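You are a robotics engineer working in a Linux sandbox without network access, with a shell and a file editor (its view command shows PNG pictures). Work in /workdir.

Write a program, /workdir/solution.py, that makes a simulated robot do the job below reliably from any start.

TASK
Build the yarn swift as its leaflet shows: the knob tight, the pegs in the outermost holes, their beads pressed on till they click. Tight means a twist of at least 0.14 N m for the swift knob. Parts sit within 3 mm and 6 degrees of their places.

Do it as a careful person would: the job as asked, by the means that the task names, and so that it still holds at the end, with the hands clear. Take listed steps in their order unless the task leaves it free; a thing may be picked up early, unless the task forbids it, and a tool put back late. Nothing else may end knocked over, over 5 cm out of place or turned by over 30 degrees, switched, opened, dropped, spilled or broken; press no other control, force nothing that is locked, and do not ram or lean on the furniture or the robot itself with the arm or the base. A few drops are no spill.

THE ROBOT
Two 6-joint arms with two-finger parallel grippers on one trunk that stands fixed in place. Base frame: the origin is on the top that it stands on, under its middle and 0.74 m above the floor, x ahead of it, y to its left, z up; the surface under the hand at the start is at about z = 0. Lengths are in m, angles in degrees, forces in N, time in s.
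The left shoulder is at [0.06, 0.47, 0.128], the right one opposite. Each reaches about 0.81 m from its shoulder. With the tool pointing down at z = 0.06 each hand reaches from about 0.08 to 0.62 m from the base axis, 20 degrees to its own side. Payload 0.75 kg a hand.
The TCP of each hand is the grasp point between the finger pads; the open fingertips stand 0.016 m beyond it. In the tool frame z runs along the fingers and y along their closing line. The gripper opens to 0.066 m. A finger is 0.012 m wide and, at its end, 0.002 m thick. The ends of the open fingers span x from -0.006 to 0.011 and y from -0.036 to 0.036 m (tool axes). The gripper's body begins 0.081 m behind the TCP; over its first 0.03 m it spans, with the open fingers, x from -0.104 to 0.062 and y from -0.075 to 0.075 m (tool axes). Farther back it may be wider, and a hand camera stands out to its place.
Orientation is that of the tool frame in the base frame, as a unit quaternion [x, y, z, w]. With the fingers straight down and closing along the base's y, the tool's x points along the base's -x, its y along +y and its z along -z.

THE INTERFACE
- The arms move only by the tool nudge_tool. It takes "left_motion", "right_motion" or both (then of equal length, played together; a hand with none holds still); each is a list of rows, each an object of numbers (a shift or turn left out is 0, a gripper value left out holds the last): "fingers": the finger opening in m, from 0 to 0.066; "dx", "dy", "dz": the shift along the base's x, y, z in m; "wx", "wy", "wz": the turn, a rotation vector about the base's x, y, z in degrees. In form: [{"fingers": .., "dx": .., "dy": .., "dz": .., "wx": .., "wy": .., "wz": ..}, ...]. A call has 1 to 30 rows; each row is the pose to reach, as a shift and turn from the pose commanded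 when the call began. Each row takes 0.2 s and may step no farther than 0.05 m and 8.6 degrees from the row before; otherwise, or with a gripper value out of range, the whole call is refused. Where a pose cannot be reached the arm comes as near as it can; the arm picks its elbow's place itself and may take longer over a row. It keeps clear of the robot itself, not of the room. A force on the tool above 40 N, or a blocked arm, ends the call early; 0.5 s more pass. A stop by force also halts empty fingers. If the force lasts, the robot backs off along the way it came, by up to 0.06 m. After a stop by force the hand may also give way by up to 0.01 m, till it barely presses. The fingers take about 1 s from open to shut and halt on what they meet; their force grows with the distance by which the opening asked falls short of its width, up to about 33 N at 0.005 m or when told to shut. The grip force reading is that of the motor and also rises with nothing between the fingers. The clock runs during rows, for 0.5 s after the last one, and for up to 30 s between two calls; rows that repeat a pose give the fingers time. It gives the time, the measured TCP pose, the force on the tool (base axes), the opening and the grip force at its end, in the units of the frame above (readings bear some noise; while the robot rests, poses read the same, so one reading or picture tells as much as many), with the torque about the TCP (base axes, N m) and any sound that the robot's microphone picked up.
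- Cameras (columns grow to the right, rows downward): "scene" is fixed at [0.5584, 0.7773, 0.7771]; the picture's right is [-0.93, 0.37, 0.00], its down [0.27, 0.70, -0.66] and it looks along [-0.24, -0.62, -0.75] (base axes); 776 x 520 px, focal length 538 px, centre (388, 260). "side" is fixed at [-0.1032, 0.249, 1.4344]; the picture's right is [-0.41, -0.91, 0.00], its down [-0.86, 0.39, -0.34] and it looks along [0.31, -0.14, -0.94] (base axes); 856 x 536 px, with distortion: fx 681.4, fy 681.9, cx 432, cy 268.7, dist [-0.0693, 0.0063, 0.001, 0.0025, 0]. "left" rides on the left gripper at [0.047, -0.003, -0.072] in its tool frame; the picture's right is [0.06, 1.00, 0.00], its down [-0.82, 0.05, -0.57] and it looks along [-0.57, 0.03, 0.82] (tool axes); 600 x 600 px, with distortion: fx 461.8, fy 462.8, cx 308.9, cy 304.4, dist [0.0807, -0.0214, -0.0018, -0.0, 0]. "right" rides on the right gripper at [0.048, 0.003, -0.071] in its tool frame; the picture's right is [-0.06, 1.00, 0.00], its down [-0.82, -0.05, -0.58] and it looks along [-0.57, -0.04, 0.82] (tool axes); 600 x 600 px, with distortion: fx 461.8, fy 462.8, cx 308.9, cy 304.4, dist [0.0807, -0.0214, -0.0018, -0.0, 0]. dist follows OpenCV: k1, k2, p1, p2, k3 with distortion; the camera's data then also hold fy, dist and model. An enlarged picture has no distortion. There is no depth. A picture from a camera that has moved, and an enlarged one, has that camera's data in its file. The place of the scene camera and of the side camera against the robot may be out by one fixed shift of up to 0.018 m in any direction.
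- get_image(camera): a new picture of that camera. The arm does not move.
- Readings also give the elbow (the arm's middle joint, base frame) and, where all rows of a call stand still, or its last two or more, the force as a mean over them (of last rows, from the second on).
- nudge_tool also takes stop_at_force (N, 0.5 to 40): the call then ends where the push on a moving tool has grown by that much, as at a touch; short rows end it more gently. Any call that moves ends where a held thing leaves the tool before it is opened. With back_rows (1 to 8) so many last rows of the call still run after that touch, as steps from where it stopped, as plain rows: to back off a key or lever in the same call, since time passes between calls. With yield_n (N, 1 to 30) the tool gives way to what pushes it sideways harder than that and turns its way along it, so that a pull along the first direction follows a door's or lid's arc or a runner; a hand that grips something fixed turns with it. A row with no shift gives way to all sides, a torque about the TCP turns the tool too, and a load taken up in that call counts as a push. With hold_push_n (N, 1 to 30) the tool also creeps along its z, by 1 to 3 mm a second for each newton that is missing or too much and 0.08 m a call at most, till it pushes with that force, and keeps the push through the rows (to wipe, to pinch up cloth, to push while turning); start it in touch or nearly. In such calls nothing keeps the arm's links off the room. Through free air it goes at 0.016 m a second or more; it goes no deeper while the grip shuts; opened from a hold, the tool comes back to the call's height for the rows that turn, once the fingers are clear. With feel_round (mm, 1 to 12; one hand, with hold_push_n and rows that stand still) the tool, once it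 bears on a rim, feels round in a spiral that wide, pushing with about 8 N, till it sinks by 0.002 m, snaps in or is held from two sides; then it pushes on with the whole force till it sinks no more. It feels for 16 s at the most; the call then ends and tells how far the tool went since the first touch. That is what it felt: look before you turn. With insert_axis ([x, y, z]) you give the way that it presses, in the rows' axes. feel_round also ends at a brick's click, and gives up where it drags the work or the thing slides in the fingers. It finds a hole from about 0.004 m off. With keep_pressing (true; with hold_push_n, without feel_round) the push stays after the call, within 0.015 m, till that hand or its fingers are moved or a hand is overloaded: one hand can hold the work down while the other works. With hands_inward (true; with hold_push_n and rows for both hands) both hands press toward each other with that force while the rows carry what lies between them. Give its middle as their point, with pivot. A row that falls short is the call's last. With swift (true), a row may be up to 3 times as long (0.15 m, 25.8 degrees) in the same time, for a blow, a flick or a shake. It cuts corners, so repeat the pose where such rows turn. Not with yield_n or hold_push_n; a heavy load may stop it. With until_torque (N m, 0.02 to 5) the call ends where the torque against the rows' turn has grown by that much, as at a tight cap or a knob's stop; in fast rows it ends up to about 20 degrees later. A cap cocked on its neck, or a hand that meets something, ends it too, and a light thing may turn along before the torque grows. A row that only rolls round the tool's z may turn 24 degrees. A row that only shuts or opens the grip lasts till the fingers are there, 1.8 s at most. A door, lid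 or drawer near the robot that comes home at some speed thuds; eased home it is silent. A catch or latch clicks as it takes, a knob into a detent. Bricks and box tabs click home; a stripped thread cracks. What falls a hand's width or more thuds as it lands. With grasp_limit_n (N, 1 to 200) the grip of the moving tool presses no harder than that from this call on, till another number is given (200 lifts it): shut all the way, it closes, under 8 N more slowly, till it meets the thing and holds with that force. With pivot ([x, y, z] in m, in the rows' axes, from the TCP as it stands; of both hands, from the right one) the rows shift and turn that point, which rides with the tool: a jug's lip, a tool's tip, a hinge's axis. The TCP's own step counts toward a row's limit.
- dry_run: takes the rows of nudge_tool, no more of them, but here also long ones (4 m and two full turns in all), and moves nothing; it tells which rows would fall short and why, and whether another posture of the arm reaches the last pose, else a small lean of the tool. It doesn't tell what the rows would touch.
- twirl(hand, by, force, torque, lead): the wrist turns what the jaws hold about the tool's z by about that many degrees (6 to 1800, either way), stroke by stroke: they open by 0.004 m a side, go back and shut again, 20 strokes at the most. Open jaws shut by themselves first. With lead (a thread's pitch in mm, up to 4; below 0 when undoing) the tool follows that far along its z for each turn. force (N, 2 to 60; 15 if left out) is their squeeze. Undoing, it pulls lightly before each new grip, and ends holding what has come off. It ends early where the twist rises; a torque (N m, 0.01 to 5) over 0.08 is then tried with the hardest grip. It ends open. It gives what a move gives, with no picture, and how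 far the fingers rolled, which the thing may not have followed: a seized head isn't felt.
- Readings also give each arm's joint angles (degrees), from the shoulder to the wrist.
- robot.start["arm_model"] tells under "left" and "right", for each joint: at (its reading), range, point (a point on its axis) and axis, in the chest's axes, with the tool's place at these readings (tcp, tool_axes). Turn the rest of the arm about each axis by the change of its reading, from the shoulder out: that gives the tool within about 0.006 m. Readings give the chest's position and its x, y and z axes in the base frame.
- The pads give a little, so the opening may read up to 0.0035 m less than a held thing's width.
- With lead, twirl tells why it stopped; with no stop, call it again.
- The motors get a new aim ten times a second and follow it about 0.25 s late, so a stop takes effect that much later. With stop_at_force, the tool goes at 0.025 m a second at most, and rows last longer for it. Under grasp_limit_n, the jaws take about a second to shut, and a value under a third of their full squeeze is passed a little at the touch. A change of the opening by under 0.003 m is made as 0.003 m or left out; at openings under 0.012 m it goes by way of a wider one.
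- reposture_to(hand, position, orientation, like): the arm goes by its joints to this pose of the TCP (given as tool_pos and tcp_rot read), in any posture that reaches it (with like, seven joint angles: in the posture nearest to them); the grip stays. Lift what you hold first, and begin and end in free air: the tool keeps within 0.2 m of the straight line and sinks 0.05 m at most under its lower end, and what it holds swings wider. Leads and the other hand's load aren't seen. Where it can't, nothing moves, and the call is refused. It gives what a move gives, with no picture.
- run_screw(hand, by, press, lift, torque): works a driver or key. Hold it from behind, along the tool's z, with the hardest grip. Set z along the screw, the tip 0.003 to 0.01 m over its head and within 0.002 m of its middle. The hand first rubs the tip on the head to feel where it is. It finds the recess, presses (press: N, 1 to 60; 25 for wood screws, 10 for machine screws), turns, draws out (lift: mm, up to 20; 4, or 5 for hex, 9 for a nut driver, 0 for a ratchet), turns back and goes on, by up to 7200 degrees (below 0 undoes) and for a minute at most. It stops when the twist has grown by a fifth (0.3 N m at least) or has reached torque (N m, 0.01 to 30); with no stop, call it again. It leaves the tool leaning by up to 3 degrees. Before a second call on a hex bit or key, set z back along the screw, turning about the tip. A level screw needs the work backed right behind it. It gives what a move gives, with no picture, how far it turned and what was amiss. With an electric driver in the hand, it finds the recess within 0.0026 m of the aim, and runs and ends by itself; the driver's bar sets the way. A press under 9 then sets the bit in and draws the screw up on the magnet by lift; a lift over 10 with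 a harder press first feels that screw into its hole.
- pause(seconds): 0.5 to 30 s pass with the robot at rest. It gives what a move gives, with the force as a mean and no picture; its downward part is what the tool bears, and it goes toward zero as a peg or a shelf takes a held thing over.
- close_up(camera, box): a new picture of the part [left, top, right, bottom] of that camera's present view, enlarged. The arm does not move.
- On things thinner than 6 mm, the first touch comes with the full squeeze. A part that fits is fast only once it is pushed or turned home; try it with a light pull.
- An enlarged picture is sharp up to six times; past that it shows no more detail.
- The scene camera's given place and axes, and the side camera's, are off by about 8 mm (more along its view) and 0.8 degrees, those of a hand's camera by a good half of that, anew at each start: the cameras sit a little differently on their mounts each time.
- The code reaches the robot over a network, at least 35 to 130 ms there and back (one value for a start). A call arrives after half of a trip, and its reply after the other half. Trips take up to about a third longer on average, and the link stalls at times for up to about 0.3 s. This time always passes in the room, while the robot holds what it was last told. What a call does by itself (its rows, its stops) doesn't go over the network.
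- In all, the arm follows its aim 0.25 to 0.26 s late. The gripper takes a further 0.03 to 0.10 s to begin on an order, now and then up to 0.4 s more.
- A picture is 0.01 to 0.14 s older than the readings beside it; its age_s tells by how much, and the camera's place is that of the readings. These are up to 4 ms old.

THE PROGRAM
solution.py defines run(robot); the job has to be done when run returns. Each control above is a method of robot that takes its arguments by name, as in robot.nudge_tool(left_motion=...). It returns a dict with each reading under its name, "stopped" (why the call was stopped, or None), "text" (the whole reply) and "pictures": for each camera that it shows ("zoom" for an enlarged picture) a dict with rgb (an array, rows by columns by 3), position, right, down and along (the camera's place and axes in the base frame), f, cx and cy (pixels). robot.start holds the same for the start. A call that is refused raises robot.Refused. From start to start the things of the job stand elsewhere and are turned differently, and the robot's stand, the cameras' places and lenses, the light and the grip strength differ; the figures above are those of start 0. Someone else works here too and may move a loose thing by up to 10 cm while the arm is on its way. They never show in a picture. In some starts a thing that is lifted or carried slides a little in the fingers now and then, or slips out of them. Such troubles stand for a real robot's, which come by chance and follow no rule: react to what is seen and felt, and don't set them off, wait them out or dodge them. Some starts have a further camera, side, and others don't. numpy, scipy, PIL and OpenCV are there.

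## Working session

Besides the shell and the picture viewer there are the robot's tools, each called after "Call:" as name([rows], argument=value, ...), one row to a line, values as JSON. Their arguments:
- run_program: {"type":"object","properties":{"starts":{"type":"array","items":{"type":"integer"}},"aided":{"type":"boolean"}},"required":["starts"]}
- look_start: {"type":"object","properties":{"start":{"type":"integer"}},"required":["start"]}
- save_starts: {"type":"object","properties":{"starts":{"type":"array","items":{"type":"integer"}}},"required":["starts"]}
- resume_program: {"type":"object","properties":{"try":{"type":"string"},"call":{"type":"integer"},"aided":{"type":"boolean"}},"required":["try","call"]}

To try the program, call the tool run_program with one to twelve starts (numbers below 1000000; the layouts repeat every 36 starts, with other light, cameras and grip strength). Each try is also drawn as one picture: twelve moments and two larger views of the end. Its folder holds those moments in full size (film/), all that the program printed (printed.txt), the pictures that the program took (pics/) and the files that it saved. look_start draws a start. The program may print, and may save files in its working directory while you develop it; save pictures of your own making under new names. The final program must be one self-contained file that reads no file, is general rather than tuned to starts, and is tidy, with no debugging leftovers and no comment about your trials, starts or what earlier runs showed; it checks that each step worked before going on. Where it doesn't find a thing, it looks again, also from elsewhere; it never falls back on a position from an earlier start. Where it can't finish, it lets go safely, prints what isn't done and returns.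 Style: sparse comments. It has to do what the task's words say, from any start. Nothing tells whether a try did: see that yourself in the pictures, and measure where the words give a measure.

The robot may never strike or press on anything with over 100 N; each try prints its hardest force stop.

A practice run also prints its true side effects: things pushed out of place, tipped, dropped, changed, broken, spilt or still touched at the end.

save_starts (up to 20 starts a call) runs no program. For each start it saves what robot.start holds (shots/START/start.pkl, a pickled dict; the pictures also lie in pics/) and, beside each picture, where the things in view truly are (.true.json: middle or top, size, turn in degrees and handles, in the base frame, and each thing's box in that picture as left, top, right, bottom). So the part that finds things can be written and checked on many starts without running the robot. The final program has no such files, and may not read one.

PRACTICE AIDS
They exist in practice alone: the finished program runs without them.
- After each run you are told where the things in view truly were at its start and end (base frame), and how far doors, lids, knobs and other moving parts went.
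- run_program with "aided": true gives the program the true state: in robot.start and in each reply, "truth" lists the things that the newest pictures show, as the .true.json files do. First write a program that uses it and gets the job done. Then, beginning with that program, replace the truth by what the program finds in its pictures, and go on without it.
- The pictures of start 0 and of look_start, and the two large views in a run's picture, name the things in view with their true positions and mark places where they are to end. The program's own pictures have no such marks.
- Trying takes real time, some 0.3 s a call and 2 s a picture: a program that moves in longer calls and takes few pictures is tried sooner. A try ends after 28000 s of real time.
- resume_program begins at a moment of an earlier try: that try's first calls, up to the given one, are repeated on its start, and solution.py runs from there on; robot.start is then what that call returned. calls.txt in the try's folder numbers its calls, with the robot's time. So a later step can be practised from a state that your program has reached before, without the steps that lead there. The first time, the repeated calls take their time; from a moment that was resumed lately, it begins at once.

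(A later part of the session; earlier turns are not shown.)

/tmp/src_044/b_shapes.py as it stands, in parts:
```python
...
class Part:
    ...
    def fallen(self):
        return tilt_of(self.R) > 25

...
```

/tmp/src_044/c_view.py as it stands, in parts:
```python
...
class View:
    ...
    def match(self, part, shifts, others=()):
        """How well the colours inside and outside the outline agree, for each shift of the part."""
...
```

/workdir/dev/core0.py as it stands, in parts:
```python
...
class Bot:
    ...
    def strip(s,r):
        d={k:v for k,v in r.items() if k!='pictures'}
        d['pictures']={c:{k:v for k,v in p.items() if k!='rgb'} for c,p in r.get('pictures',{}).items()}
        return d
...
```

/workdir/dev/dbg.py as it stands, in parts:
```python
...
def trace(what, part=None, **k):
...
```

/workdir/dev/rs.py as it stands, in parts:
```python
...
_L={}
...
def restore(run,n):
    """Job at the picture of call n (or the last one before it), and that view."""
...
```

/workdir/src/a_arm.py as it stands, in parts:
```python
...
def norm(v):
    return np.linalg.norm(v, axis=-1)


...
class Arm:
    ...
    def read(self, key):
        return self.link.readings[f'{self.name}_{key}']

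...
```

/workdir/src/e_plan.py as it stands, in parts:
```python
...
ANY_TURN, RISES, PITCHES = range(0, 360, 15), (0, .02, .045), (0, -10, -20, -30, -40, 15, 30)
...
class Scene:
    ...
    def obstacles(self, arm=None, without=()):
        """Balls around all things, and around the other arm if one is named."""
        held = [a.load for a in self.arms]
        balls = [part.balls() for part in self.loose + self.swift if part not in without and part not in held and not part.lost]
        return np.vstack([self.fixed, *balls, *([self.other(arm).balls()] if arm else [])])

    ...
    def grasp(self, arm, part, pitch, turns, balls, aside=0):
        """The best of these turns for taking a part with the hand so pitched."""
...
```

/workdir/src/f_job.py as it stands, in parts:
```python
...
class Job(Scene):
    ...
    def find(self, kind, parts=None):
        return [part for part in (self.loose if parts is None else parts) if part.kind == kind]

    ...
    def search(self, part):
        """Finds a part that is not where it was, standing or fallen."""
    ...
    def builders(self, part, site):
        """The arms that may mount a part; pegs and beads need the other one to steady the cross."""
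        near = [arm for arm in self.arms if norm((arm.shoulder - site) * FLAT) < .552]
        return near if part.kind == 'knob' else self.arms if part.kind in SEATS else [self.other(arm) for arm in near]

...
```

```bash
cd /workdir; awk '$1>=385 && $1<=505' runs/045_start66/trace.txt | cut -c1-175 | grep -v "track foot" | head -70;  awk '$1>=636 && $1<=720' runs/045_start66/trace.txt | cut -c1-175 | head -40
```

```text
390 626s lifted l g27.6 F[-2.3,4.3,-2.7] short=[0.0,0.0,0.7] tipped=0.27
393 629s load peg [253.0,-139.5,118.4] err[5.0,-4.1,0.9] tilt2/3.3 r g12.5 F[-5.4,-7.5,-3.2] off[-13.1,0.6,37.9] met=0.68 moved=[-0.9,0.2,-0.2]
398 635s aim peg [253.0,-139.5,118.4] r g12.5 F[-0.8,-0.2,0.1] miss=[0.3,-0.6,5.3] X=[250.7,-138.7,92.6]
401 640s in peg [253.0,-139.5,118.4] r g12.5 F[-2.9,-4.8,6.7] miss=[-0.3,0.3,-2.4] x=[-8.0,2.7]
402 642s lower peg [253.0,-139.5,118.4] r g12.5 F[5.0,3.1,11.3] miss=[0.4,0.6,6.5]
408 649s load peg [255.4,-138.3,87.3] err[7.6,-4.9,0.8] tilt4/3.1 r g12.5 F[-2.1,-2.6,8.3] off[-15.4,1.2,36.8] met=0.74 moved=[-2.1,0.5,-1.3]
408 649s down peg [255.4,-138.3,87.3] miss=[-0.5,5.6,10.0]
410 651s load peg [250.8,-139.4,115.9] err[7.6,-4.2,0.4] tilt3/3.0 r g12.5 F[0.2,-1.0,-6.3] off[-19.6,2.5,34.1] met=0.76 moved=[0.1,0.2,0.1]
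412 654s aim peg [250.8,-139.4,115.9] r g12.5 F[0.1,-0.2,-0.3] miss=[0.2,-0.1,5.4] X=[250.0,-138.6,90.0]
415 659s out peg [250.8,-139.4,115.9] r g12.5 F[-1.3,-3.9,8.7] miss=[-0.6,0.2,-0.6] x=[-7.7,2.6]
417 661s load peg [249.0,-140.0,114.3] err[7.6,-3.8,-0.3] tilt6/2.4 r g12.5 F[0.8,0.7,-4.7] off[-19.4,2.7,34.2] met=0.76 moved=[0.5,0.3,0.5]
419 664s aim peg [249.0,-140.0,114.3] r g12.5 F[-2.4,-2.3,1.2] miss=[0.2,-0.1,3.4] X=[249.5,-138.6,90.1]
422 669s out peg [249.0,-140.0,114.3] r g12.5 F[-3.5,-3.5,5.7] miss=[-1.1,-0.0,-0.7] x=[-7.8,2.6]
424 671s load peg [249.9,-141.1,113.8] err[7.9,-4.1,0.3] tilt6/1.3 r g12.5 F[0.4,0.2,-5.4] off[-18.5,3.2,35.0] met=0.76 moved=[-0.6,-1.0,-0.7]
429 677s aim peg [249.9,-141.1,113.8] r g12.5 F[1.6,2.6,-1.0] miss=[0.7,0.1,4.8] X=[248.9,-138.6,90.2]
432 682s out peg [249.9,-141.1,113.8] r g12.5 F[-4.2,-2.8,4.6] miss=[-0.2,-0.2,-1.1] x=[-7.7,2.6]
433 683s FAILED the peg would not go on tb=
444 696s load peg [276.5,-428.8,265.0] err[2.9,-3.4,2.7] tilt29/34.5 r g12.5 F[-2.1,1.1,-2.4] off[-19.5,1.9,34.0] met=0.73 moved=[-0.4,0.5,-0.6]
446 698s load peg [275.3,-428.9,267.5] err[3.2,-2.7,2.8] tilt29/35.4 r g12.5 F[0.8,0.8,-3.6] off[-20.1,2.5,33.3] met=0.68 moved=[0.1,0.2,0.0]
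459 712s lifted l g27.6 F[2.2,-4.0,0.7] short=[0.0,0.0,0.7] tipped=0.22
462 716s load peg [249.0,-138.7,118.3] err[7.6,-4.6,0.7] tilt7/2.7 r g12.5 F[-6.7,-7.8,-2.2] off[-20.3,2.8,33.2] met=0.77 moved=[-0.0,-0.4,0.7]
466 721s aim peg [249.0,-138.7,118.3] r g12.5 F[-1.1,-0.9,-1.4] miss=[0.2,-0.6,5.5] X=[250.4,-138.8,92.6]
469 726s in peg [249.0,-138.7,118.3] r g12.5 F[-0.8,-1.2,3.9] miss=[0.0,0.6,-2.0] x=[-7.6,2.6]
470 727s lower peg [249.0,-138.7,118.3] r g12.5 F[4.9,0.1,15.1] miss=[0.2,0.7,4.1]
476 735s load peg [250.0,-138.4,85.5] err[7.6,-4.8,-0.1] tilt9/2.8 r g12.5 F[1.0,0.6,11.7] off[-20.1,2.3,34.0] met=0.76 moved=[-0.1,-0.3,0.0]
476 735s down peg [250.0,-138.4,85.5] miss=[0.1,1.1,8.2]
478 737s load peg [249.9,-139.5,118.0] err[7.8,-4.2,0.5] tilt7/1.5 r g12.5 F[0.8,-0.8,-5.5] off[-20.3,1.9,34.0] met=0.70 moved=[1.2,-0.1,-0.8]
480 740s aim peg [249.9,-139.5,118.0] r g12.5 F[-1.6,-2.6,1.1] miss=[0.4,-0.0,4.6] X=[249.0,-138.2,90.7]
483 745s out peg [249.9,-139.5,118.0] r g12.5 F[-1.8,-4.8,7.0] miss=[0.3,1.0,-0.5] x=[-7.7,2.5]
485 746s load peg [250.5,-138.4,114.5] err[8.2,-4.0,0.9] tilt6/2.1 r g12.5 F[0.1,-1.3,-5.3] off[-18.9,1.8,33.3] met=0.70 moved=[-0.8,0.4,0.2]
489 752s aim peg [250.5,-138.4,114.5] r g12.5 F[-0.4,0.5,-0.1] miss=[0.2,-0.5,5.1] X=[249.3,-138.3,90.6]
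492 757s out peg [250.5,-138.4,114.5] r g12.5 F[-2.4,-3.5,5.3] miss=[-0.6,0.7,-0.8] x=[-7.7,2.5]
494 758s load peg [249.2,-139.3,114.3] err[8.4,-4.7,-0.2] tilt7/1.9 r g12.5 F[0.4,-1.1,-5.5] off[-20.0,2.4,33.3] met=0.75 moved=[0.0,-0.2,0.4]
499 764s aim peg [249.2,-139.3,114.3] r g12.5 F[-6.9,-6.3,-1.4] miss=[-1.0,-1.3,3.2] X=[248.8,-138.2,90.5]
502 769s out peg [249.2,-139.3,114.3] r g12.5 F[-4.5,-3.1,6.1] miss=[-1.2,-0.4,-1.2] x=[-7.7,2.5]
503 771s FAILED the peg would not go on tb=
636 938s FAILED the peg would not go on tb=
646 950s track foot [249.7,12.6,0.0] err[5.7,-3.4,0.0] tilt0/0.0 yaw-90.6 tilt1.1 (90,0) met=0.87 drift=[-0.2,0.4,-0.0]
647 950s load peg [270.0,-431.4,260.9] err[0.0,-4.1,0.2] tilt31/30.4 r g12.2 F[0.8,-1.6,2.4] off[-17.3,-1.1,35.5] met=0.80 moved=[2.6,1.2,2.2]
649 952s load peg [269.3,-433.1,260.4] err[-0.5,-4.5,0.9] tilt31/29.9 r g12.2 F[-2.4,-1.2,-4.4] off[-13.2,1.4,38.6] met=0.79 moved=[0.1,-0.5,-0.2]
651 953s track foot [249.7,12.8,0.0] err[5.7,-3.2,0.0] tilt0/0.0 yaw-90.6 tilt1.2 (90,0) met=0.86 drift=[-0.2,-0.0,-0.0]
653 956s track foot [250.1,12.2,0.0] err[6.1,-3.8,0.0] tilt0/0.0 yaw-90.6 tilt0.6 (90,0) met=0.91 drift=[-0.5,0.6,0.0]
662 966s lifted l g27.6 F[-0.4,0.7,-1.4] short=[0.0,0.0,1.0] tipped=0.18
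663 966s track foot [250.1,12.3,0.0] err[6.1,-3.7,0.0] tilt0/0.0 yaw-89.8 tilt2.2 (91,2) met=0.77 drift=[-0.6,-0.0,0.0]
665 969s load peg [249.3,-137.5,118.0] err[3.4,-4.1,0.5] tilt2/2.0 r g12.2 F[-6.9,-8.0,-2.5] off[-13.0,0.8,38.4] met=0.72 moved=[0.1,-0.4,0.3]
665 969s track foot [250.0,12.3,0.0] err[6.0,-4.7,0.0] tilt0/0.0 yaw-89.7 tilt1.4 (91,2) met=0.98 drift=[-0.8,-0.0,0.0]
670 975s aim peg [249.3,-137.5,118.0] r g12.2 F[-2.5,0.2,3.1] miss=[-0.0,0.3,3.5] X=[249.9,-137.8,93.4]
672 979s in peg [249.3,-137.5,118.0] r g12.2 F[-3.6,-4.5,-0.2] miss=[-1.4,0.4,-3.8] x=[-8.1,2.8]
673 980s lower peg [249.3,-137.5,118.0] r g12.2 F[6.9,7.4,2.6] miss=[-0.7,0.4,-0.7]
674 980s load peg [249.4,-137.3,81.4] err[3.3,-4.6,0.9] tilt2/1.7 r g12.2 F[6.9,7.4,2.6] off[-13.0,0.5,38.7] met=0.74 moved=[-0.3,-0.0,0.1]
674 980s track foot [250.0,12.4,0.0] err[6.0,-4.6,0.0] tilt0/0.0 yaw-89.7 tilt1.9 (91,2) met=0.81 drift=[-0.6,0.2,0.0]
674 980s down peg [249.4,-137.3,81.4] miss=[0.1,-0.8,0.5]
678 984s track foot [249.9,12.5,0.0] err[5.9,-4.5,0.0] tilt0/0.0 yaw-89.8 tilt1.9 (91,2) met=0.95 drift=[-0.5,-0.0,0.0]
678 984s seated peg [250.8,-140.0,80.8] err[4.3,-5.1,0.3] tilt2/0.6 met=0.78 d=[0.7,-2.6,-0.5]
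685 998s confirm peg [431.4,-105.5,9.0] err[5.4,-6.5,-0.5] tilt0/0.0 score=0.65 both=[-0.1,0.1]
687 1002s over peg [431.4,-105.5,9.0] r g36.4 F[-3.1,-1.6,3.1] cost0.6 pitch0 miss=[0.3,0.5,0.1]
689 1003s load peg [431.6,-105.7,9.5] err[4.6,-6.7,0.0] tilt0/0.0 r g12.5 F[-0.6,-0.7,3.9] off[2.5,1.2,44.2] met=0.68 moved=[0.1,-0.3,-0.5]
692 1009s load peg [251.0,-436.1,257.2] err[-0.1,-4.4,0.7] tilt0/0.5 r g12.5 F[3.6,1.2,5.9] off[2.6,0.9,43.6] met=0.76 moved=[2.1,0.0,-0.2]
694 1013s track foot [249.7,12.7,0.0] err[5.7,-4.3,0.0] tilt0/0.0 yaw-89.8 tilt0.4 (91,0) met=0.96 drift=[-0.3,0.2,-0.0]
696 1016s track foot [249.4,13.0,0.0] err[5.4,-4.0,0.0] tilt0/0.0 yaw-90.2 tilt0.9 (91,0) met=0.89 drift=[0.0,0.2,-0.0]
705 1030s lifted l g27.6 F[2.2,-5.0,2.0] short=[0.0,0.0,0.4] tipped=0.51
706 1030s track foot [250.2,12.5,0.0] err[6.2,-4.5,0.0] tilt0/0.0 yaw-179.8 tilt2.5 (1,1) met=0.75 drift=[-0.0,-0.7,-0.0]
708 1034s load peg [250.1,-136.0,117.8] err[4.7,-4.7,0.2] tilt2/2.2 r g12.5 F[0.8,0.8,3.1] off[4.7,0.9,43.5] met=0.73 moved=[-1.5,0.1,0.2]
708 1034s track foot [250.0,12.9,0.0] err[6.0,-4.1,0.0] tilt0/0.0 yaw-179.7 tilt2.1 (1,0) met=0.87 drift=[-0.1,-1.0,0.0]
709 1036s aim peg [250.1,-136.0,117.8] r g12.5 F[5.4,10.2,1.2] miss=[0.2,-0.2,4.7] X=[250.7,-137.9,92.2]
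711 1039s in peg [250.1,-136.0,117.8] r g12.5 F[-1.0,-3.4,0.9] miss=[-0.0,0.2,-4.7] x=[-7.7,-6.4]
712 1040s lower peg [250.1,-136.0,117.8] r g12.5 F[4.7,5.2,7.7] miss=[0.2,0.0,-1.2]
713 1040s load peg [250.8,-137.8,80.1] err[4.9,-4.0,0.5] tilt2/1.6 r g12.5 F[4.7,5.2,7.7] off[3.2,0.8,43.7] met=0.75 moved=[0.1,-0.1,-0.1]
713 1040s track foot [250.2,12.9,0.0] err[6.2,-4.1,0.0] tilt0/0.0 yaw-179.8 tilt3.2 (1,1) met=0.98 drift=[0.2,-1.1,0.0]
713 1040s down peg [250.8,-137.8,80.1] miss=[0.3,-0.4,1.5]
717 1044s track foot [250.0,12.7,0.0] err[6.0,-4.3,0.0] tilt0/0.0 yaw-179.6 tilt2.9 (1,1) met=0.85 drift=[-0.4,-0.9,0.0]
717 1044s seated peg [250.4,-137.9,80.5] err[4.4,-4.8,0.9] tilt2/2.4 met=0.85 d=[-0.3,-0.5,1.3]
```

```bash
cd /workdir && awk '$1>=80 && $1<=125' runs/045_start63/trace.txt | cut -c1-175 | head -30; echo; awk '$1>=470 && $1<=560' runs/045_start61/trace.txt | cut -c1-175 | grep -v "track foot" | head -40
```

```text
85 133s confirm foot [202.1,-46.0,0.0] err[-1.9,3.0,0.0] tilt0/0.0 score=0.88 both=[0.9]
85 133s site foot [202.1,-46.0,0.0] site=[202.1,-46.0,0.0]
87 138s confirm column [430.1,-87.9,0.0] err[-1.9,1.1,0.0] tilt0/0.0 score=0.75 both=[0.7]
91 142s over column [430.1,-87.9,0.0] r g62.0 F[-4.1,-4.5,-0.1] cost0.4 pitch0 miss=[-0.6,-0.7,0.8]
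93 143s load column [431.4,-86.5,0.1] err[-1.5,1.3,0.1] tilt0/0.4 r g37.6 F[-2.8,-3.6,0.9] off[2.1,0.2,18.7] met=0.76 moved=[-1.9,-0.2,-0.1]
96 148s load column [202.5,-47.1,136.1] err[-1.5,3.1,0.1] tilt0/0.3 r g37.4 F[1.7,4.8,2.4] off[0.2,0.2,18.6] met=0.76 moved=[-0.3,0.2,0.2]
96 148s track foot [201.2,-45.5,0.0] err[67.2,38.5,0.0] tilt0/0.0 met=0.03 drift=0
96 148s track foot [201.4,-45.1,0.0] err[67.4,38.9,0.0] tilt0/0.0 met=0.03 drift=0
96 148s FAILED the swift is not where it was tb=
104 160s track foot [198.8,-45.7,0.0] err[64.8,38.3,0.0] tilt0/0.0 met=0.06 drift=0
106 162s found foot [132.5,-80.5,0.0] err[-1.5,3.5,0.0] tilt0/0.0 scores=[81.7]
108 163s track foot [132.3,-80.8,0.0] err[-1.7,3.2,0.0] tilt0/0.0 met=0.82 drift=0
109 163s load column [255.0,-437.7,280.7] err[-3.9,1.0,1.7] tilt1/0.8 r g37.4 F[3.7,1.3,3.6] off[-0.1,0.3,18.8] met=0.78 moved=[0.1,-1.0,-0.4]
112 170s load column [339.2,-499.9,29.0] err[-1.8,0.1,1.0] tilt0/0.1 r g37.4 F[0.9,1.1,3.1] off[0.1,-0.7,18.4] met=0.79 moved=[-0.2,0.2,0.3]
113 172s put column [340.0,-500.8,1.6] r g37.4 F[1.7,0.5,2.3] tilt=0 cost=0.35 miss=[0.0,-0.8,1.6] pitch=0.51
116 174s confirm column [339.0,-500.8,0.0] err[-2.0,0.2,0.0] tilt0/0.0 score=0.51 both=[0.5]
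116 174s site foot [132.3,-80.8,0.0] site=[212.3,-50.8,0.0]
118 181s confirm foot [132.0,-80.3,0.0] err[-2.0,3.7,0.0] tilt0/0.0 score=0.76 both=[0.8]
121 185s over foot [132.0,-80.3,0.0] r g30.4 F[-0.6,-1.7,0.0] cost0.3 pitch0 miss=[-0.3,0.0,0.4]

472 692s seated peg [227.6,-137.0,81.2] err[5.7,-3.6,0.7] tilt2/2.1 met=0.80 d=[-0.4,-0.4,1.3]
479 706s confirm bead [259.1,-199.9,0.0] err[5.1,-3.9,0.0] tilt0/0.0 score=0.86 both=[0.9]
481 708s over bead [259.1,-199.9,0.0] r g48.4 F[-1.4,-2.5,3.3] cost1.8 pitch10 miss=[-0.4,-0.9,0.2]
483 710s load bead [259.5,-199.7,0.3] err[5.5,-4.7,0.3] tilt0/0.0 r g24.8 F[-2.3,-3.8,3.2] off[3.3,-0.3,17.8] met=0.58 moved=[-0.4,-0.3,-0.2]
486 715s load bead [253.3,-436.2,283.1] err[2.2,-4.8,0.9] tilt9/9.4 r g24.8 F[0.5,1.4,-4.1] off[2.9,-0.6,17.6] met=0.59 moved=[-0.2,-0.5,-0.4]
499 730s lifted l g27.6 F[1.5,-2.9,0.0] short=[0.0,0.0,1.4] tipped=-0.23
502 733s load bead [229.1,-137.9,188.1] err[8.2,-1.3,-6.9] tilt2/2.2 r g24.8 F[-3.6,-7.2,-2.4] off[2.7,-1.1,17.3] met=0.54 moved=[-3.2,-0.1,8.5]
502 733s peg peg [227.8,-136.8,80.6] err[5.8,-3.4,0.1] tilt2/2.1 met=0.77
502 733s FAILED the bead would not go on tb=
513 744s load bead [258.3,-437.1,274.2] err[4.3,-4.6,-6.0] tilt10/10.0 r g24.8 F[-4.7,-3.2,-4.3] off[-0.5,-1.2,25.8] met=0.62 moved=[0.3,-0.0,-1.7]
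515 746s load bead [256.3,-436.9,276.7] err[4.1,-4.4,-6.4] tilt9/9.2 r g24.8 F[1.6,-0.9,-2.0] off[-0.2,-1.2,24.1] met=0.60 moved=[0.5,0.0,0.1]
519 758s load bead [268.4,4.0,288.8] err[7.3,-3.3,-1.2] tilt60/59.7 r g24.8 F[0.6,-0.4,3.6] off[0.3,-1.2,24.2] met=0.73 moved=[2.7,0.8,-6.4]
520 758s bore bead [266.5,4.5,290.8] score=0.60 way=[-0.1,0.9,-0.5]
520 758s load bead [267.8,4.5,289.7] err[7.3,-3.3,-1.2] tilt60/64.5 r g24.8 F[0.6,-0.4,3.6] off[2.0,0.2,18.0] unsure=False lean=5.35
535 780s lifted l g27.2 F[2.9,-6.1,0.3] short=[0.0,0.0,1.4] tipped=-0.16
538 784s load bead [225.3,-140.3,196.7] err[4.7,-4.7,0.7] tilt4/2.4 r g24.8 F[-4.6,-7.0,-2.5] off[2.0,0.2,18.0] met=0.58 moved=[0.7,-0.2,-1.0]
538 784s peg peg [226.8,-136.7,81.4] err[5.8,-3.4,-0.2] tilt2/2.1 met=0.76
539 785s aim bead [225.3,-140.3,196.7] r g24.8 F[4.6,8.4,1.5] miss=[-0.2,0.0,5.3] X=[226.8,-140.0,170.3]
540 786s peck miss=[0.4,-0.3,1.9]
541 787s peck miss=[-0.6,-0.1,-2.3]
542 788s peck miss=[-0.6,0.1,-4.9]
542 788s in bead [225.3,-140.3,196.7] r g24.8 F[0.6,-1.8,3.1] miss=[-0.6,0.1,-4.9] x=[-5.8,-8.1]
543 788s load bead [227.0,-139.4,165.1] err[5.3,-4.5,1.1] tilt5/1.1 r g24.8 F[0.6,-1.8,3.1] off[2.7,-0.1,16.9] met=0.67 moved=[-0.9,-0.4,0.3]
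543 788s down bead [227.0,-139.4,165.1] miss=[0.4,-0.2,2.8]
547 792s seated bead [226.6,-140.3,164.4] err[5.6,-3.7,1.4] tilt2/2.0 met=0.96 d=[-0.0,-0.8,1.7]
550 795s press bead [227.1,-139.7,162.8] r g7.8 F[-3.4,-6.0,4.6] miss=[1.1,3.1,1.0] heard= Fh=[-0.7, 2.7, 7.3]
551 796s press bead [227.1,-139.7,162.8] r g7.8 F[-2.5,-3.2,13.5] miss=[2.3,4.4,-3.3] heard= Fh=[-1.8, 5.3, 7.4]
552 ['run', 'push', 'press', 'click'] snap 
552 798s press bead [227.1,-139.7,162.8] r g8.0 F[-4.1,-6.6,19.2] miss=[2.5,6.4,-5.4] heard=snap Fh=[-1.7, 3.5, 10.2]
556 801s seated bead [227.5,-139.3,164.3] err[5.5,-3.7,1.3] tilt2/1.7 met=0.98 d=[-0.2,-0.7,1.0]
```

```bash
cd /workdir && awk '$1>=345 && $1<=392' runs/045_start66/trace.txt | cut -c1-175 | head -30; cd dev; python3 rs.py s600 045:66 393 410 417 462 476 665; grep -h -E "^[0-9]+ [0-9]+s (over|load) peg" ../runs/04[245]_*/trace.txt | awk '/over/{p=$NF; match($0,/pitch[0-9]+/); print substr($0,RSTART,RLENGTH)}' | sort | uniq -c
```

```text
345 558s lifted l g27.3 F[-2.6,6.1,-3.6] short=[0.0,0.0,1.6] tipped=-0.00
346 558s track foot [250.3,11.9,0.0] err[6.3,-4.1,0.0] tilt0/0.0 yaw-0.3 tilt1.5 (-179,0) met=0.71 drift=[0.3,0.0,-0.0]
348 562s load peg [249.2,-139.2,119.8] err[4.2,-4.4,0.3] tilt2/2.0 r g12.5 F[1.1,1.6,3.6] off[3.6,0.1,42.4] met=0.74 moved=[-0.5,0.3,-0.1]
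348 562s track foot [250.6,12.3,0.0] err[6.6,-3.7,0.0] tilt0/0.0 yaw-0.3 tilt1.4 (-180,0) met=0.87 drift=[0.0,0.0,0.0]
353 568s aim peg [249.2,-139.2,119.8] r g12.5 F[-2.5,-4.5,-1.8] miss=[-1.3,-1.0,4.6] X=[249.8,-138.3,92.9]
354 570s in peg [249.2,-139.2,119.8] r g12.5 F[-3.3,-4.8,0.4] miss=[-0.5,-0.4,-4.5] x=[-7.7,-6.4]
355 571s lower peg [249.2,-139.2,119.8] r g12.5 F[3.2,7.0,4.4] miss=[0.6,0.2,-0.1]
356 571s load peg [250.3,-137.7,81.8] err[4.0,-4.0,0.3] tilt2/1.7 r g12.5 F[3.2,7.0,4.4] off[3.1,0.6,42.3] met=0.73 moved=[0.1,0.2,-0.1]
356 571s track foot [250.4,12.4,0.0] err[6.4,-3.6,0.0] tilt0/0.0 yaw-0.2 tilt2.1 (-180,0) met=0.98 drift=[0.5,-0.0,0.0]
356 571s down peg [250.3,-137.7,81.8] miss=[0.2,0.1,1.9]
360 575s track foot [250.5,12.3,0.0] err[6.5,-3.7,0.0] tilt0/0.0 yaw-0.3 tilt1.7 (-180,1) met=0.88 drift=[0.3,0.1,0.0]
360 575s seated peg [250.2,-137.7,81.8] err[4.4,-4.3,0.3] tilt2/2.0 met=0.88 d=[0.1,0.2,0.7]
367 591s confirm peg [455.3,-5.8,9.0] err[6.3,-6.8,-0.5] tilt0/0.0 score=0.43 both=[-0.1,-0.0]
372 598s over peg [455.3,-5.8,9.0] r g35.6 F[-2.9,-2.2,-3.2] cost5.9 pitch30 miss=[0.1,-1.2,-1.5]
374 599s load peg [454.3,-5.6,9.9] err[6.1,-6.8,0.4] tilt0/0.3 r g12.5 F[0.2,0.8,0.1] off[-13.2,0.0,39.1] met=0.65 moved=[0.7,-1.1,-0.6]
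377 605s load peg [268.4,-434.6,263.7] err[0.7,-4.2,1.4] tilt29/29.6 r g12.2 F[4.9,1.0,4.5] off[-12.3,-0.9,38.6] met=0.78 moved=[-0.6,1.6,-0.6]
379 609s track foot [249.8,12.3,0.0] err[5.8,-3.7,0.0] tilt0/0.0 yaw-0.0 tilt0.5 (-180,0) met=0.88 drift=[0.3,0.1,-0.0]
381 613s track foot [249.5,12.6,0.0] err[5.5,-3.4,0.0] tilt0/0.0 yaw-0.4 tilt0.3 (-180,0) met=0.83 drift=[0.5,0.2,-0.0]
390 626s lifted l g27.6 F[-2.3,4.3,-2.7] short=[0.0,0.0,0.7] tipped=0.27
391 626s track foot [250.6,11.9,0.0] err[6.6,-4.1,0.0] tilt0/0.0 yaw-90.0 tilt2.4 (91,2) met=0.71 drift=[0.3,-0.7,0.0]
    127 pitch0
      2 pitch10
      1 pitch15
      1 pitch20
      3 pitch30
      1 pitch40
```

View /workdir/view/m.png

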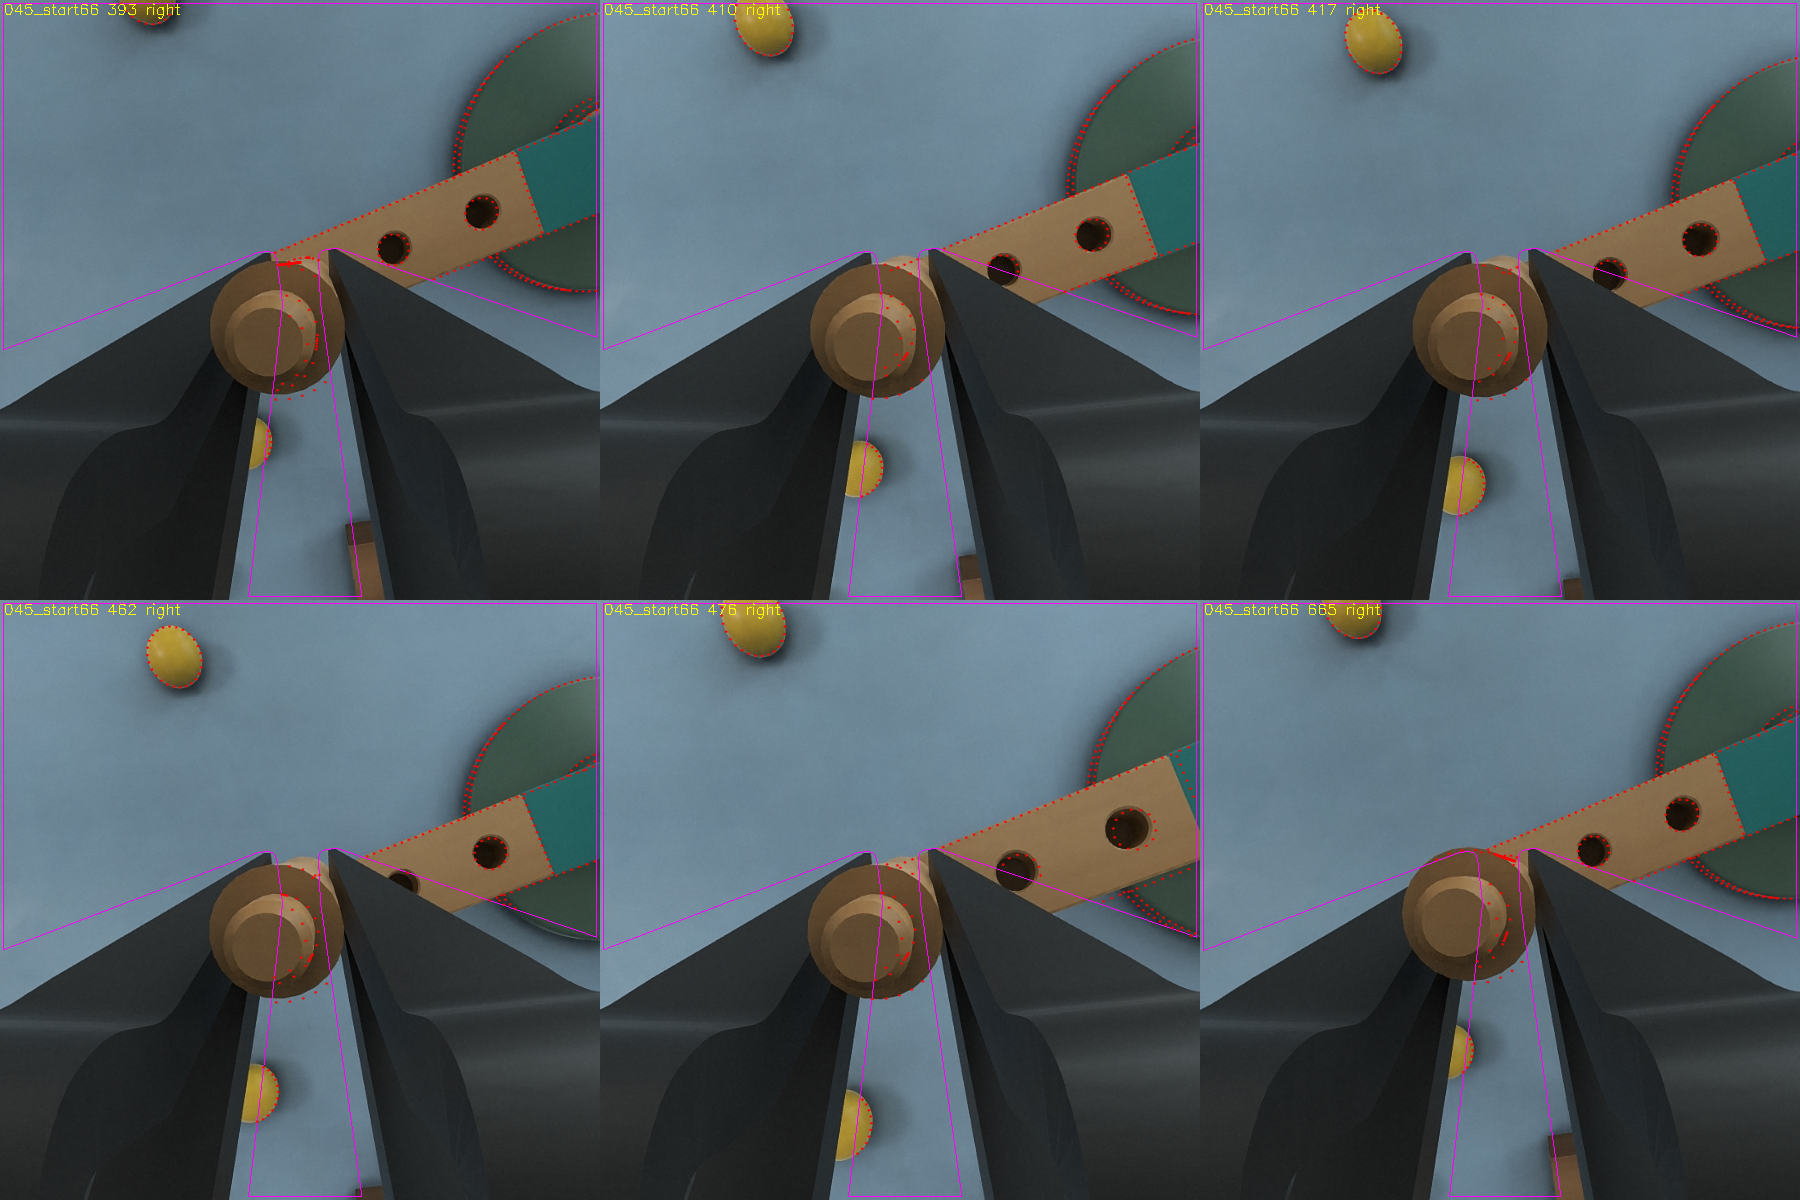

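```bash
cd /workdir/dev && cat > t9.py <<'EOF'
from rs import *
import re,rs
for run in sorted(glob.glob('/workdir/runs/04[0-5]_start*')):
    T=open(run+'/trace.txt').read().split('\n')
    for k,l in enumerate(T):
        m=re.match(r'(\d+) \d+s over peg \[(.*?)\] (\w) .*cost(\S+) pitch(\d+)',l)
        if not m or m[5]=='0': continue
        n=int(m[1]);X=np.array(eval(m[2]))/1000
        J,v=restore(run,n);part=min(J.find('peg'),key=lambda p:norm(p.p-X));B=J.obstacles(without=[part]);there=J.obstacles(without=[part,*J.swift])
        print(run[-11:],n,X,m[3],m[4],m[5],'fallen' if part.fallen() else '',[ (a.name[0],[(p,round(float(J.grasp(a,part,p,ANY_TURN,B).cost),1)) for p in (0,-10,-20,-30,-40,-50,10,15,30,45,50)]) for a in J.builders(part,J.foot.p)])
        print('    ',[t.split()[2] for t in T[k+1:k+40] if t.split()[2:3] in (['in'],['out'],['FAILED'],['seated'])][:6])
    rs._L.clear()
EOF
python3 t9.py
```

```text
041_start30 474 [ 0.457 -0.004  0.009] r 92.2 30  [('l', [(0, inf), (-10, inf), (-20, inf), (-30, inf), (-40, inf), (-50, 11.8), (10, inf), (15, inf), (30, inf), (45, inf), (50, inf)]), ('r', [(0, inf), (-10, inf), (-20, inf), (-30, 92.2), (-40, 93.5), (-50, inf), (10, inf), (15, inf), (30, 92.8), (45, inf), (50, inf)])]
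     ['FAILED', 'in', 'seated', 'in', 'seated']
042_start38 386 [ 0.3644 -0.2389  0.009 ] r 6.8 30  [('l', [(0, inf), (-10, inf), (-20, inf), (-30, inf), (-40, inf), (-50, inf), (10, inf), (15, inf), (30, inf), (45, inf), (50, inf)]), ('r', [(0, inf), (-10, inf), (-20, inf), (-30, 9.7), (-40, 8.8), (-50, 9.8), (10, inf), (15, inf), (30, 6.8), (45, 8.3), (50, 8.3)])]
     ['in', 'seated', 'in', 'seated']
042_start45 364 [ 0.3858 -0.1173  0.009 ] l 6.6 30  [('l', [(0, inf), (-10, inf), (-20, inf), (-30, 6.6), (-40, 8.2), (-50, 9.6), (10, inf), (15, inf), (30, 8.0), (45, 9.9), (50, 9.9)])]
     ['out', 'in', 'seated', 'FAILED', 'out']
042_start45 414 [ 0.3927 -0.1647  0.009 ] l 8.5 40  [('l', [(0, inf), (-10, inf), (-20, inf), (-30, inf), (-40, 8.5), (-50, inf), (10, inf), (15, inf), (30, inf), (45, inf), (50, inf)])]
     ['FAILED', 'out', 'out', 'in', 'seated', 'FAILED']
042_start45 495 [ 0.3767 -0.0649  0.009 ] l 2.5 20  [('l', [(0, inf), (-10, inf), (-20, 2.5), (-30, 3.2), (-40, 4.2), (-50, 6.7), (10, inf), (15, 4.2), (30, 4.8), (45, 6.3), (50, 6.8)])]
     ['FAILED', 'in', 'seated', 'FAILED', 'FAILED', 'FAILED']
045_start46 311 [0.4612 0.0239 0.009 ] l 2.1 10  [('l', [(0, inf), (-10, 2.1), (-20, 2.6), (-30, 4.3), (-40, 5.5), (-50, 6.9), (10, 3.3), (15, 3.4), (30, 4.6), (45, 6.2), (50, 13.0)]), ('r', [(0, inf), (-10, inf), (-20, inf), (-30, inf), (-40, inf), (-50, inf), (10, inf), (15, inf), (30, inf), (45, inf), (50, inf)])]
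     ['in', 'in', 'in', 'seated']
045_start46 368 [ 0.4659 -0.0224  0.009 ] r 6.5 15  [('l', [(0, inf), (-10, inf), (-20, 76.5), (-30, 18.0), (-40, 17.9), (-50, 15.7), (10, inf), (15, inf), (30, 18.1), (45, 14.8), (50, inf)]), ('r', [(0, inf), (-10, 14.9), (-20, 6.6), (-30, inf), (-40, inf), (-50, inf), (10, 17.5), (15, 6.5), (30, 16.9), (45, inf), (50, inf)])]
     ['in', 'seated', 'in', 'seated']
045_start58 315 [0.3587 0.0299 0.009 ] r 2.0 10  [('r', [(0, inf), (-10, 2.0), (-20, 3.5), (-30, 17.2), (-40, inf), (-50, inf), (10, 3.0), (15, 3.6), (30, inf), (45, inf), (50, inf)])]
     ['in', 'seated', 'in', 'seated']
045_start66 372 [ 0.4553 -0.0058  0.009 ] r 5.9 30  [('l', [(0, inf), (-10, inf), (-20, 92.3), (-30, inf), (-40, 46.2), (-50, 8.4), (10, inf), (15, 8.9), (30, inf), (45, inf), (50, inf)]), ('r', [(0, inf), (-10, inf), (-20, inf), (-30, 6.6), (-40, 6.8), (-50, inf), (10, inf), (15, inf), (30, 5.9), (45, inf), (50, inf)])]
     ['in', 'out', 'out', 'out', 'FAILED', 'in']
```

```bash
cd /workdir && awk '$1>=364 && $1<=552' runs/042_start45/trace.txt | grep -E "FAILED|over|in peg|out peg|seated|put" | cut -c1-150; awk '$1>=474 && $1<=552' runs/041_start30/trace.txt | grep -E "FAILED|over|in peg|out peg|seated|put" | cut -c1-150;  awk '$1>=311 && $1<=360' runs/045_start46/trace.txt | grep -v track| cut -c1-150
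```

```text
364 557s over peg [385.8,-117.3,9.0] l g35.8 F[1.8,-3.5,1.1] cost6.6 pitch30 miss=[-0.6,0.9,-0.4]
390 594s out peg [78.5,-61.6,115.3] l g12.6 F[-1.4,3.7,5.0] miss=[-0.1,-0.1,-0.2] x=[5.5,6.3]
396 601s in peg [78.1,-63.5,109.7] l g12.6 F[-1.8,7.2,-0.2] miss=[0.0,1.3,-3.4] x=[5.5,6.4]
402 606s seated peg [78.8,-64.2,79.5] err[1.6,-0.2,-0.1] tilt3/2.5 met=0.89 d=[0.4,1.0,1.4]
414 629s over peg [392.7,-164.7,9.0] l g35.5 F[6.6,-10.6,-2.1] cost8.5 pitch40 miss=[-0.1,1.3,-4.9]
426 651s FAILED the cross was not gripped tb=
459 687s out peg [86.2,-66.1,114.6] l g12.5 F[0.2,0.7,8.3] miss=[-1.3,-2.7,1.6] x=[4.9,5.6]
469 699s out peg [85.1,-66.0,109.1] l g12.5 F[-0.8,7.1,7.3] miss=[0.4,-1.7,2.6] x=[4.9,5.6]
477 707s in peg [82.6,-65.8,107.4] l g12.5 F[-1.6,6.3,1.1] miss=[1.6,1.2,-5.9] x=[5.0,5.6]
483 712s seated peg [85.0,-66.2,78.4] err[1.8,0.9,-0.1] tilt3/2.7 met=0.91 d=[0.2,0.5,0.8]
495 734s over peg [376.7,-64.9,9.0] l g35.5 F[-0.2,-1.0,-2.7] cost2.5 pitch20 miss=[-0.8,1.3,-2.8]
507 757s FAILED the cross was not gripped tb=
541 794s in peg [109.4,-74.6,119.4] l g12.5 F[0.0,8.3,0.9] miss=[-0.7,0.1,-5.2] x=[-5.5,7.5]
547 799s seated peg [107.9,-73.2,77.9] err[1.9,0.6,0.3] tilt4/3.5 met=0.80 d=[0.4,0.2,0.2]
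474 809s over peg [457.0,-4.0,9.0] r g36.0 F[-6.9,-7.1,1.8] cost92.2 pitch30 miss=[0.6,-0.7,-1.1]
476 810s FAILED the peg is not seen in the fingers tb=
509 852s in peg [255.0,-128.3,118.4] r g12.7 F[-0.4,2.3,3.0] miss=[-0.0,0.4,-4.1] x=[-5.0,-7.0]
515 857s seated peg [252.2,-129.0,80.2] err[4.2,-4.9,0.7] tilt3/2.4 met=0.92 d=[-0.1,0.1,0.2]
527 878s over peg [442.4,-54.3,9.0] r g35.7 F[-7.3,-8.5,-3.0] cost1.2 pitch0 miss=[-0.8,-1.1,-1.1]
552 916s in peg [250.5,-129.3,118.0] r g12.7 F[-1.8,-2.9,0.6] miss=[-0.4,-0.3,-3.6] x=[-7.6,-6.4]
311 484s over peg [461.2,23.9,9.0] l g35.8 F[15.0,-15.5,0.0] cost2.1 pitch10 miss=[0.6,0.3,-4.6]
313 485s load peg [461.3,24.5,9.4] err[-2.4,-3.5,-0.1] tilt0/0.4 l g12.6 F[7.0,-8.1,0.4] off[6.7,-0.7,39.2] met=0.74 moved=[0.3,0.6,-0.5]
316 491s load peg [250.4,438.8,262.7] err[0.9,-2.4,0.6] tilt10/9.7 l g12.6 F[5.4,-3.3,4.2] off[7.2,-0.3,38.7] met=0.86 moved=[-0.7,0.5,-0.1]
329 508s lifted r g27.4 F[0.0,1.7,-1.3] short=[0.0,0.0,1.9] tipped=-0.03
332 512s load peg [254.3,156.1,120.2] err[-1.6,-1.8,0.6] tilt1/1.4 l g12.6 F[-1.1,3.4,1.4] off[6.5,0.3,38.6] met=0.82 moved=[0.3,0.1,0.1]
334 514s aim peg [254.3,156.1,120.2] l g12.6 F[0.5,0.0,0.9] miss=[0.3,0.5,4.5] X=[253.1,151.5,92.8]
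335 516s in peg [254.3,156.1,120.2] l g12.6 F[-0.3,0.7,4.1] miss=[0.2,0.1,-2.5] x=[-7.6,6.2]
336 517s lower peg [254.3,156.1,120.2] l g12.6 F[3.3,-1.3,9.3] miss=[1.2,0.1,-2.2]
337 517s load peg [254.3,151.1,79.5] err[-1.7,-1.9,-0.0] tilt1/1.3 l g12.6 F[3.3,-1.3,9.3] off[6.8,0.5,38.6] met=0.83 moved=[-0.1,-0.1,0.1]
337 517s down peg [254.3,151.1,79.5] miss=[0.5,-5.0,-1.4]
339 520s load peg [252.9,151.7,116.8] err[-2.0,-1.4,0.3] tilt1/1.2 l g12.6 F[0.4,-0.2,-5.2] off[6.7,0.4,38.7] met=0.85 moved=[0.0,-0.2,-0.0]
341 522s aim peg [252.9,151.7,116.8] l g12.6 F[-1.8,1.5,1.1] miss=[-0.3,-0.3,3.9] X=[253.8,151.6,90.7]
342 524s in peg [252.9,151.7,116.8] l g12.6 F[-1.5,4.9,0.0] miss=[-0.4,0.5,-3.7] x=[-7.6,6.2]
343 525s lower peg [252.9,151.7,116.8] l g12.6 F[3.4,-2.6,8.8] miss=[0.8,0.0,-0.8]
344 525s load peg [254.1,151.4,79.0] err[-2.5,-2.0,0.4] tilt2/2.2 l g12.6 F[3.4,-2.6,8.8] off[6.8,0.2,38.7] met=0.86 moved=[0.3,-0.2,-0.1]
344 525s down peg [254.1,151.4,79.0] miss=[-0.1,-6.1,-0.1]
346 527s load peg [253.2,152.1,114.1] err[-1.2,-1.4,-0.4] tilt2/2.0 l g12.6 F[0.2,-0.8,-5.3] off[7.5,-0.2,38.5] met=0.87 moved=[-0.5,0.6,0.0]
350 532s aim peg [253.2,152.1,114.1] l g12.6 F[2.0,-1.0,0.6] miss=[0.6,0.2,4.4] X=[253.8,151.8,90.9]
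351 533s in peg [253.2,152.1,114.1] l g12.6 F[-1.1,2.2,0.9] miss=[0.3,0.2,-3.5] x=[-7.5,6.2]
352 535s lower peg [253.2,152.1,114.1] l g12.6 F[0.6,-4.2,8.3] miss=[0.6,-0.1,-0.4]
353 535s load peg [254.5,151.0,79.6] err[-1.6,-1.4,0.1] tilt3/2.5 l g12.6 F[0.6,-4.2,8.3] off[6.9,0.5,38.5] met=0.83 moved=[-0.2,-0.3,-0.1]
353 535s down peg [254.5,151.0,79.6] miss=[-0.2,-0.7,2.2]
357 538s seated peg [254.3,150.8,79.7] err[-1.6,-2.2,0.1] tilt3/2.6 met=0.85 d=[0.1,-0.3,-0.2]
```

```bash
cd /workdir && awk '$1>=329 && $1<=360' runs/045_start46/trace.txt | grep track| cut -c1-150; python3 - <<'EOF'
import glob,re,numpy as np
for f in sorted(glob.glob('runs/045_start*/trace.txt')):
    for l in open(f):
        m=re.search(r'met=(\S+) drift=\[(.*)\]',l)
        if m and np.linalg.norm(eval(m[2]))>2.2: print(f[5:16],l.strip())
    for l in open(f):
        m=re.search(r'down (\S+ ?\S*) \[.*miss=\[(.*)\]',l)
        if m and np.hypot(*eval(m[2])[:2])>2.5: print('   ',f[5:16],l.strip())
EOF
cd dev; python3 rs.py s600 045:46 337 339 344
```

```text
330 508s track foot [256.2,1.9,0.0] err[-0.8,-1.1,0.0] tilt0/0.0 yaw-89.5 tilt1.5 (-89,2) met=0.78 drift=[-0.9,-1.0,0.0]
332 512s track foot [255.0,1.3,0.0] err[-2.0,-1.7,0.0] tilt0/0.0 yaw-89.5 tilt1.5 (-89,2) met=0.81 drift=[-0.6,-0.0,-0.0]
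337 517s track foot [255.1,1.2,0.0] err[-1.9,-1.8,0.0] tilt0/0.0 yaw-91.5 tilt1.9 (-90,3) met=0.30 drift=[0.3,0.5,0.0]
339 520s track foot [254.9,1.1,0.0] err[-2.1,-1.9,0.0] tilt0/0.0 yaw-89.8 tilt2.6 (-90,3) met=0.85 drift=[-0.5,0.3,0.0]
344 525s track foot [254.6,1.5,0.0] err[-2.4,-1.5,0.0] tilt0/0.0 yaw-92.1 tilt2.7 (-90,3) met=0.31 drift=[0.1,0.1,0.0]
346 527s track foot [255.2,1.4,0.0] err[-1.8,-1.6,0.0] tilt0/0.0 yaw-89.8 tilt2.7 (-90,3) met=0.87 drift=[-0.6,0.3,0.0]
353 535s track foot [255.2,1.1,0.0] err[-1.8,-1.9,0.0] tilt0/0.0 yaw-90.1 tilt3.1 (-90,3) met=0.90 drift=[-0.3,0.0,-0.0]
357 538s track foot [254.7,1.0,0.0] err[-2.3,-2.0,0.0] tilt0/0.0 yaw-89.9 tilt2.3 (-90,3) met=0.85 drift=[-0.2,0.4,-0.0]
    045_start46 337 517s down peg [254.3,151.1,79.5] miss=[0.5,-5.0,-1.4]
    045_start46 344 525s down peg [254.1,151.4,79.0] miss=[-0.1,-6.1,-0.1]
    045_start46 633 910s down bead [255.1,-152.3,165.0] miss=[2.1,-1.6,1.2]
    045_start53 722 1085s down bead [235.8,-65.6,163.8] miss=[2.4,-1.4,2.6]
    045_start62 564 864s down bead [237.3,-132.7,163.5] miss=[-2.9,1.7,2.5]
    045_start66 408 649s down peg [255.4,-138.3,87.3] miss=[-0.5,5.6,10.0]
```

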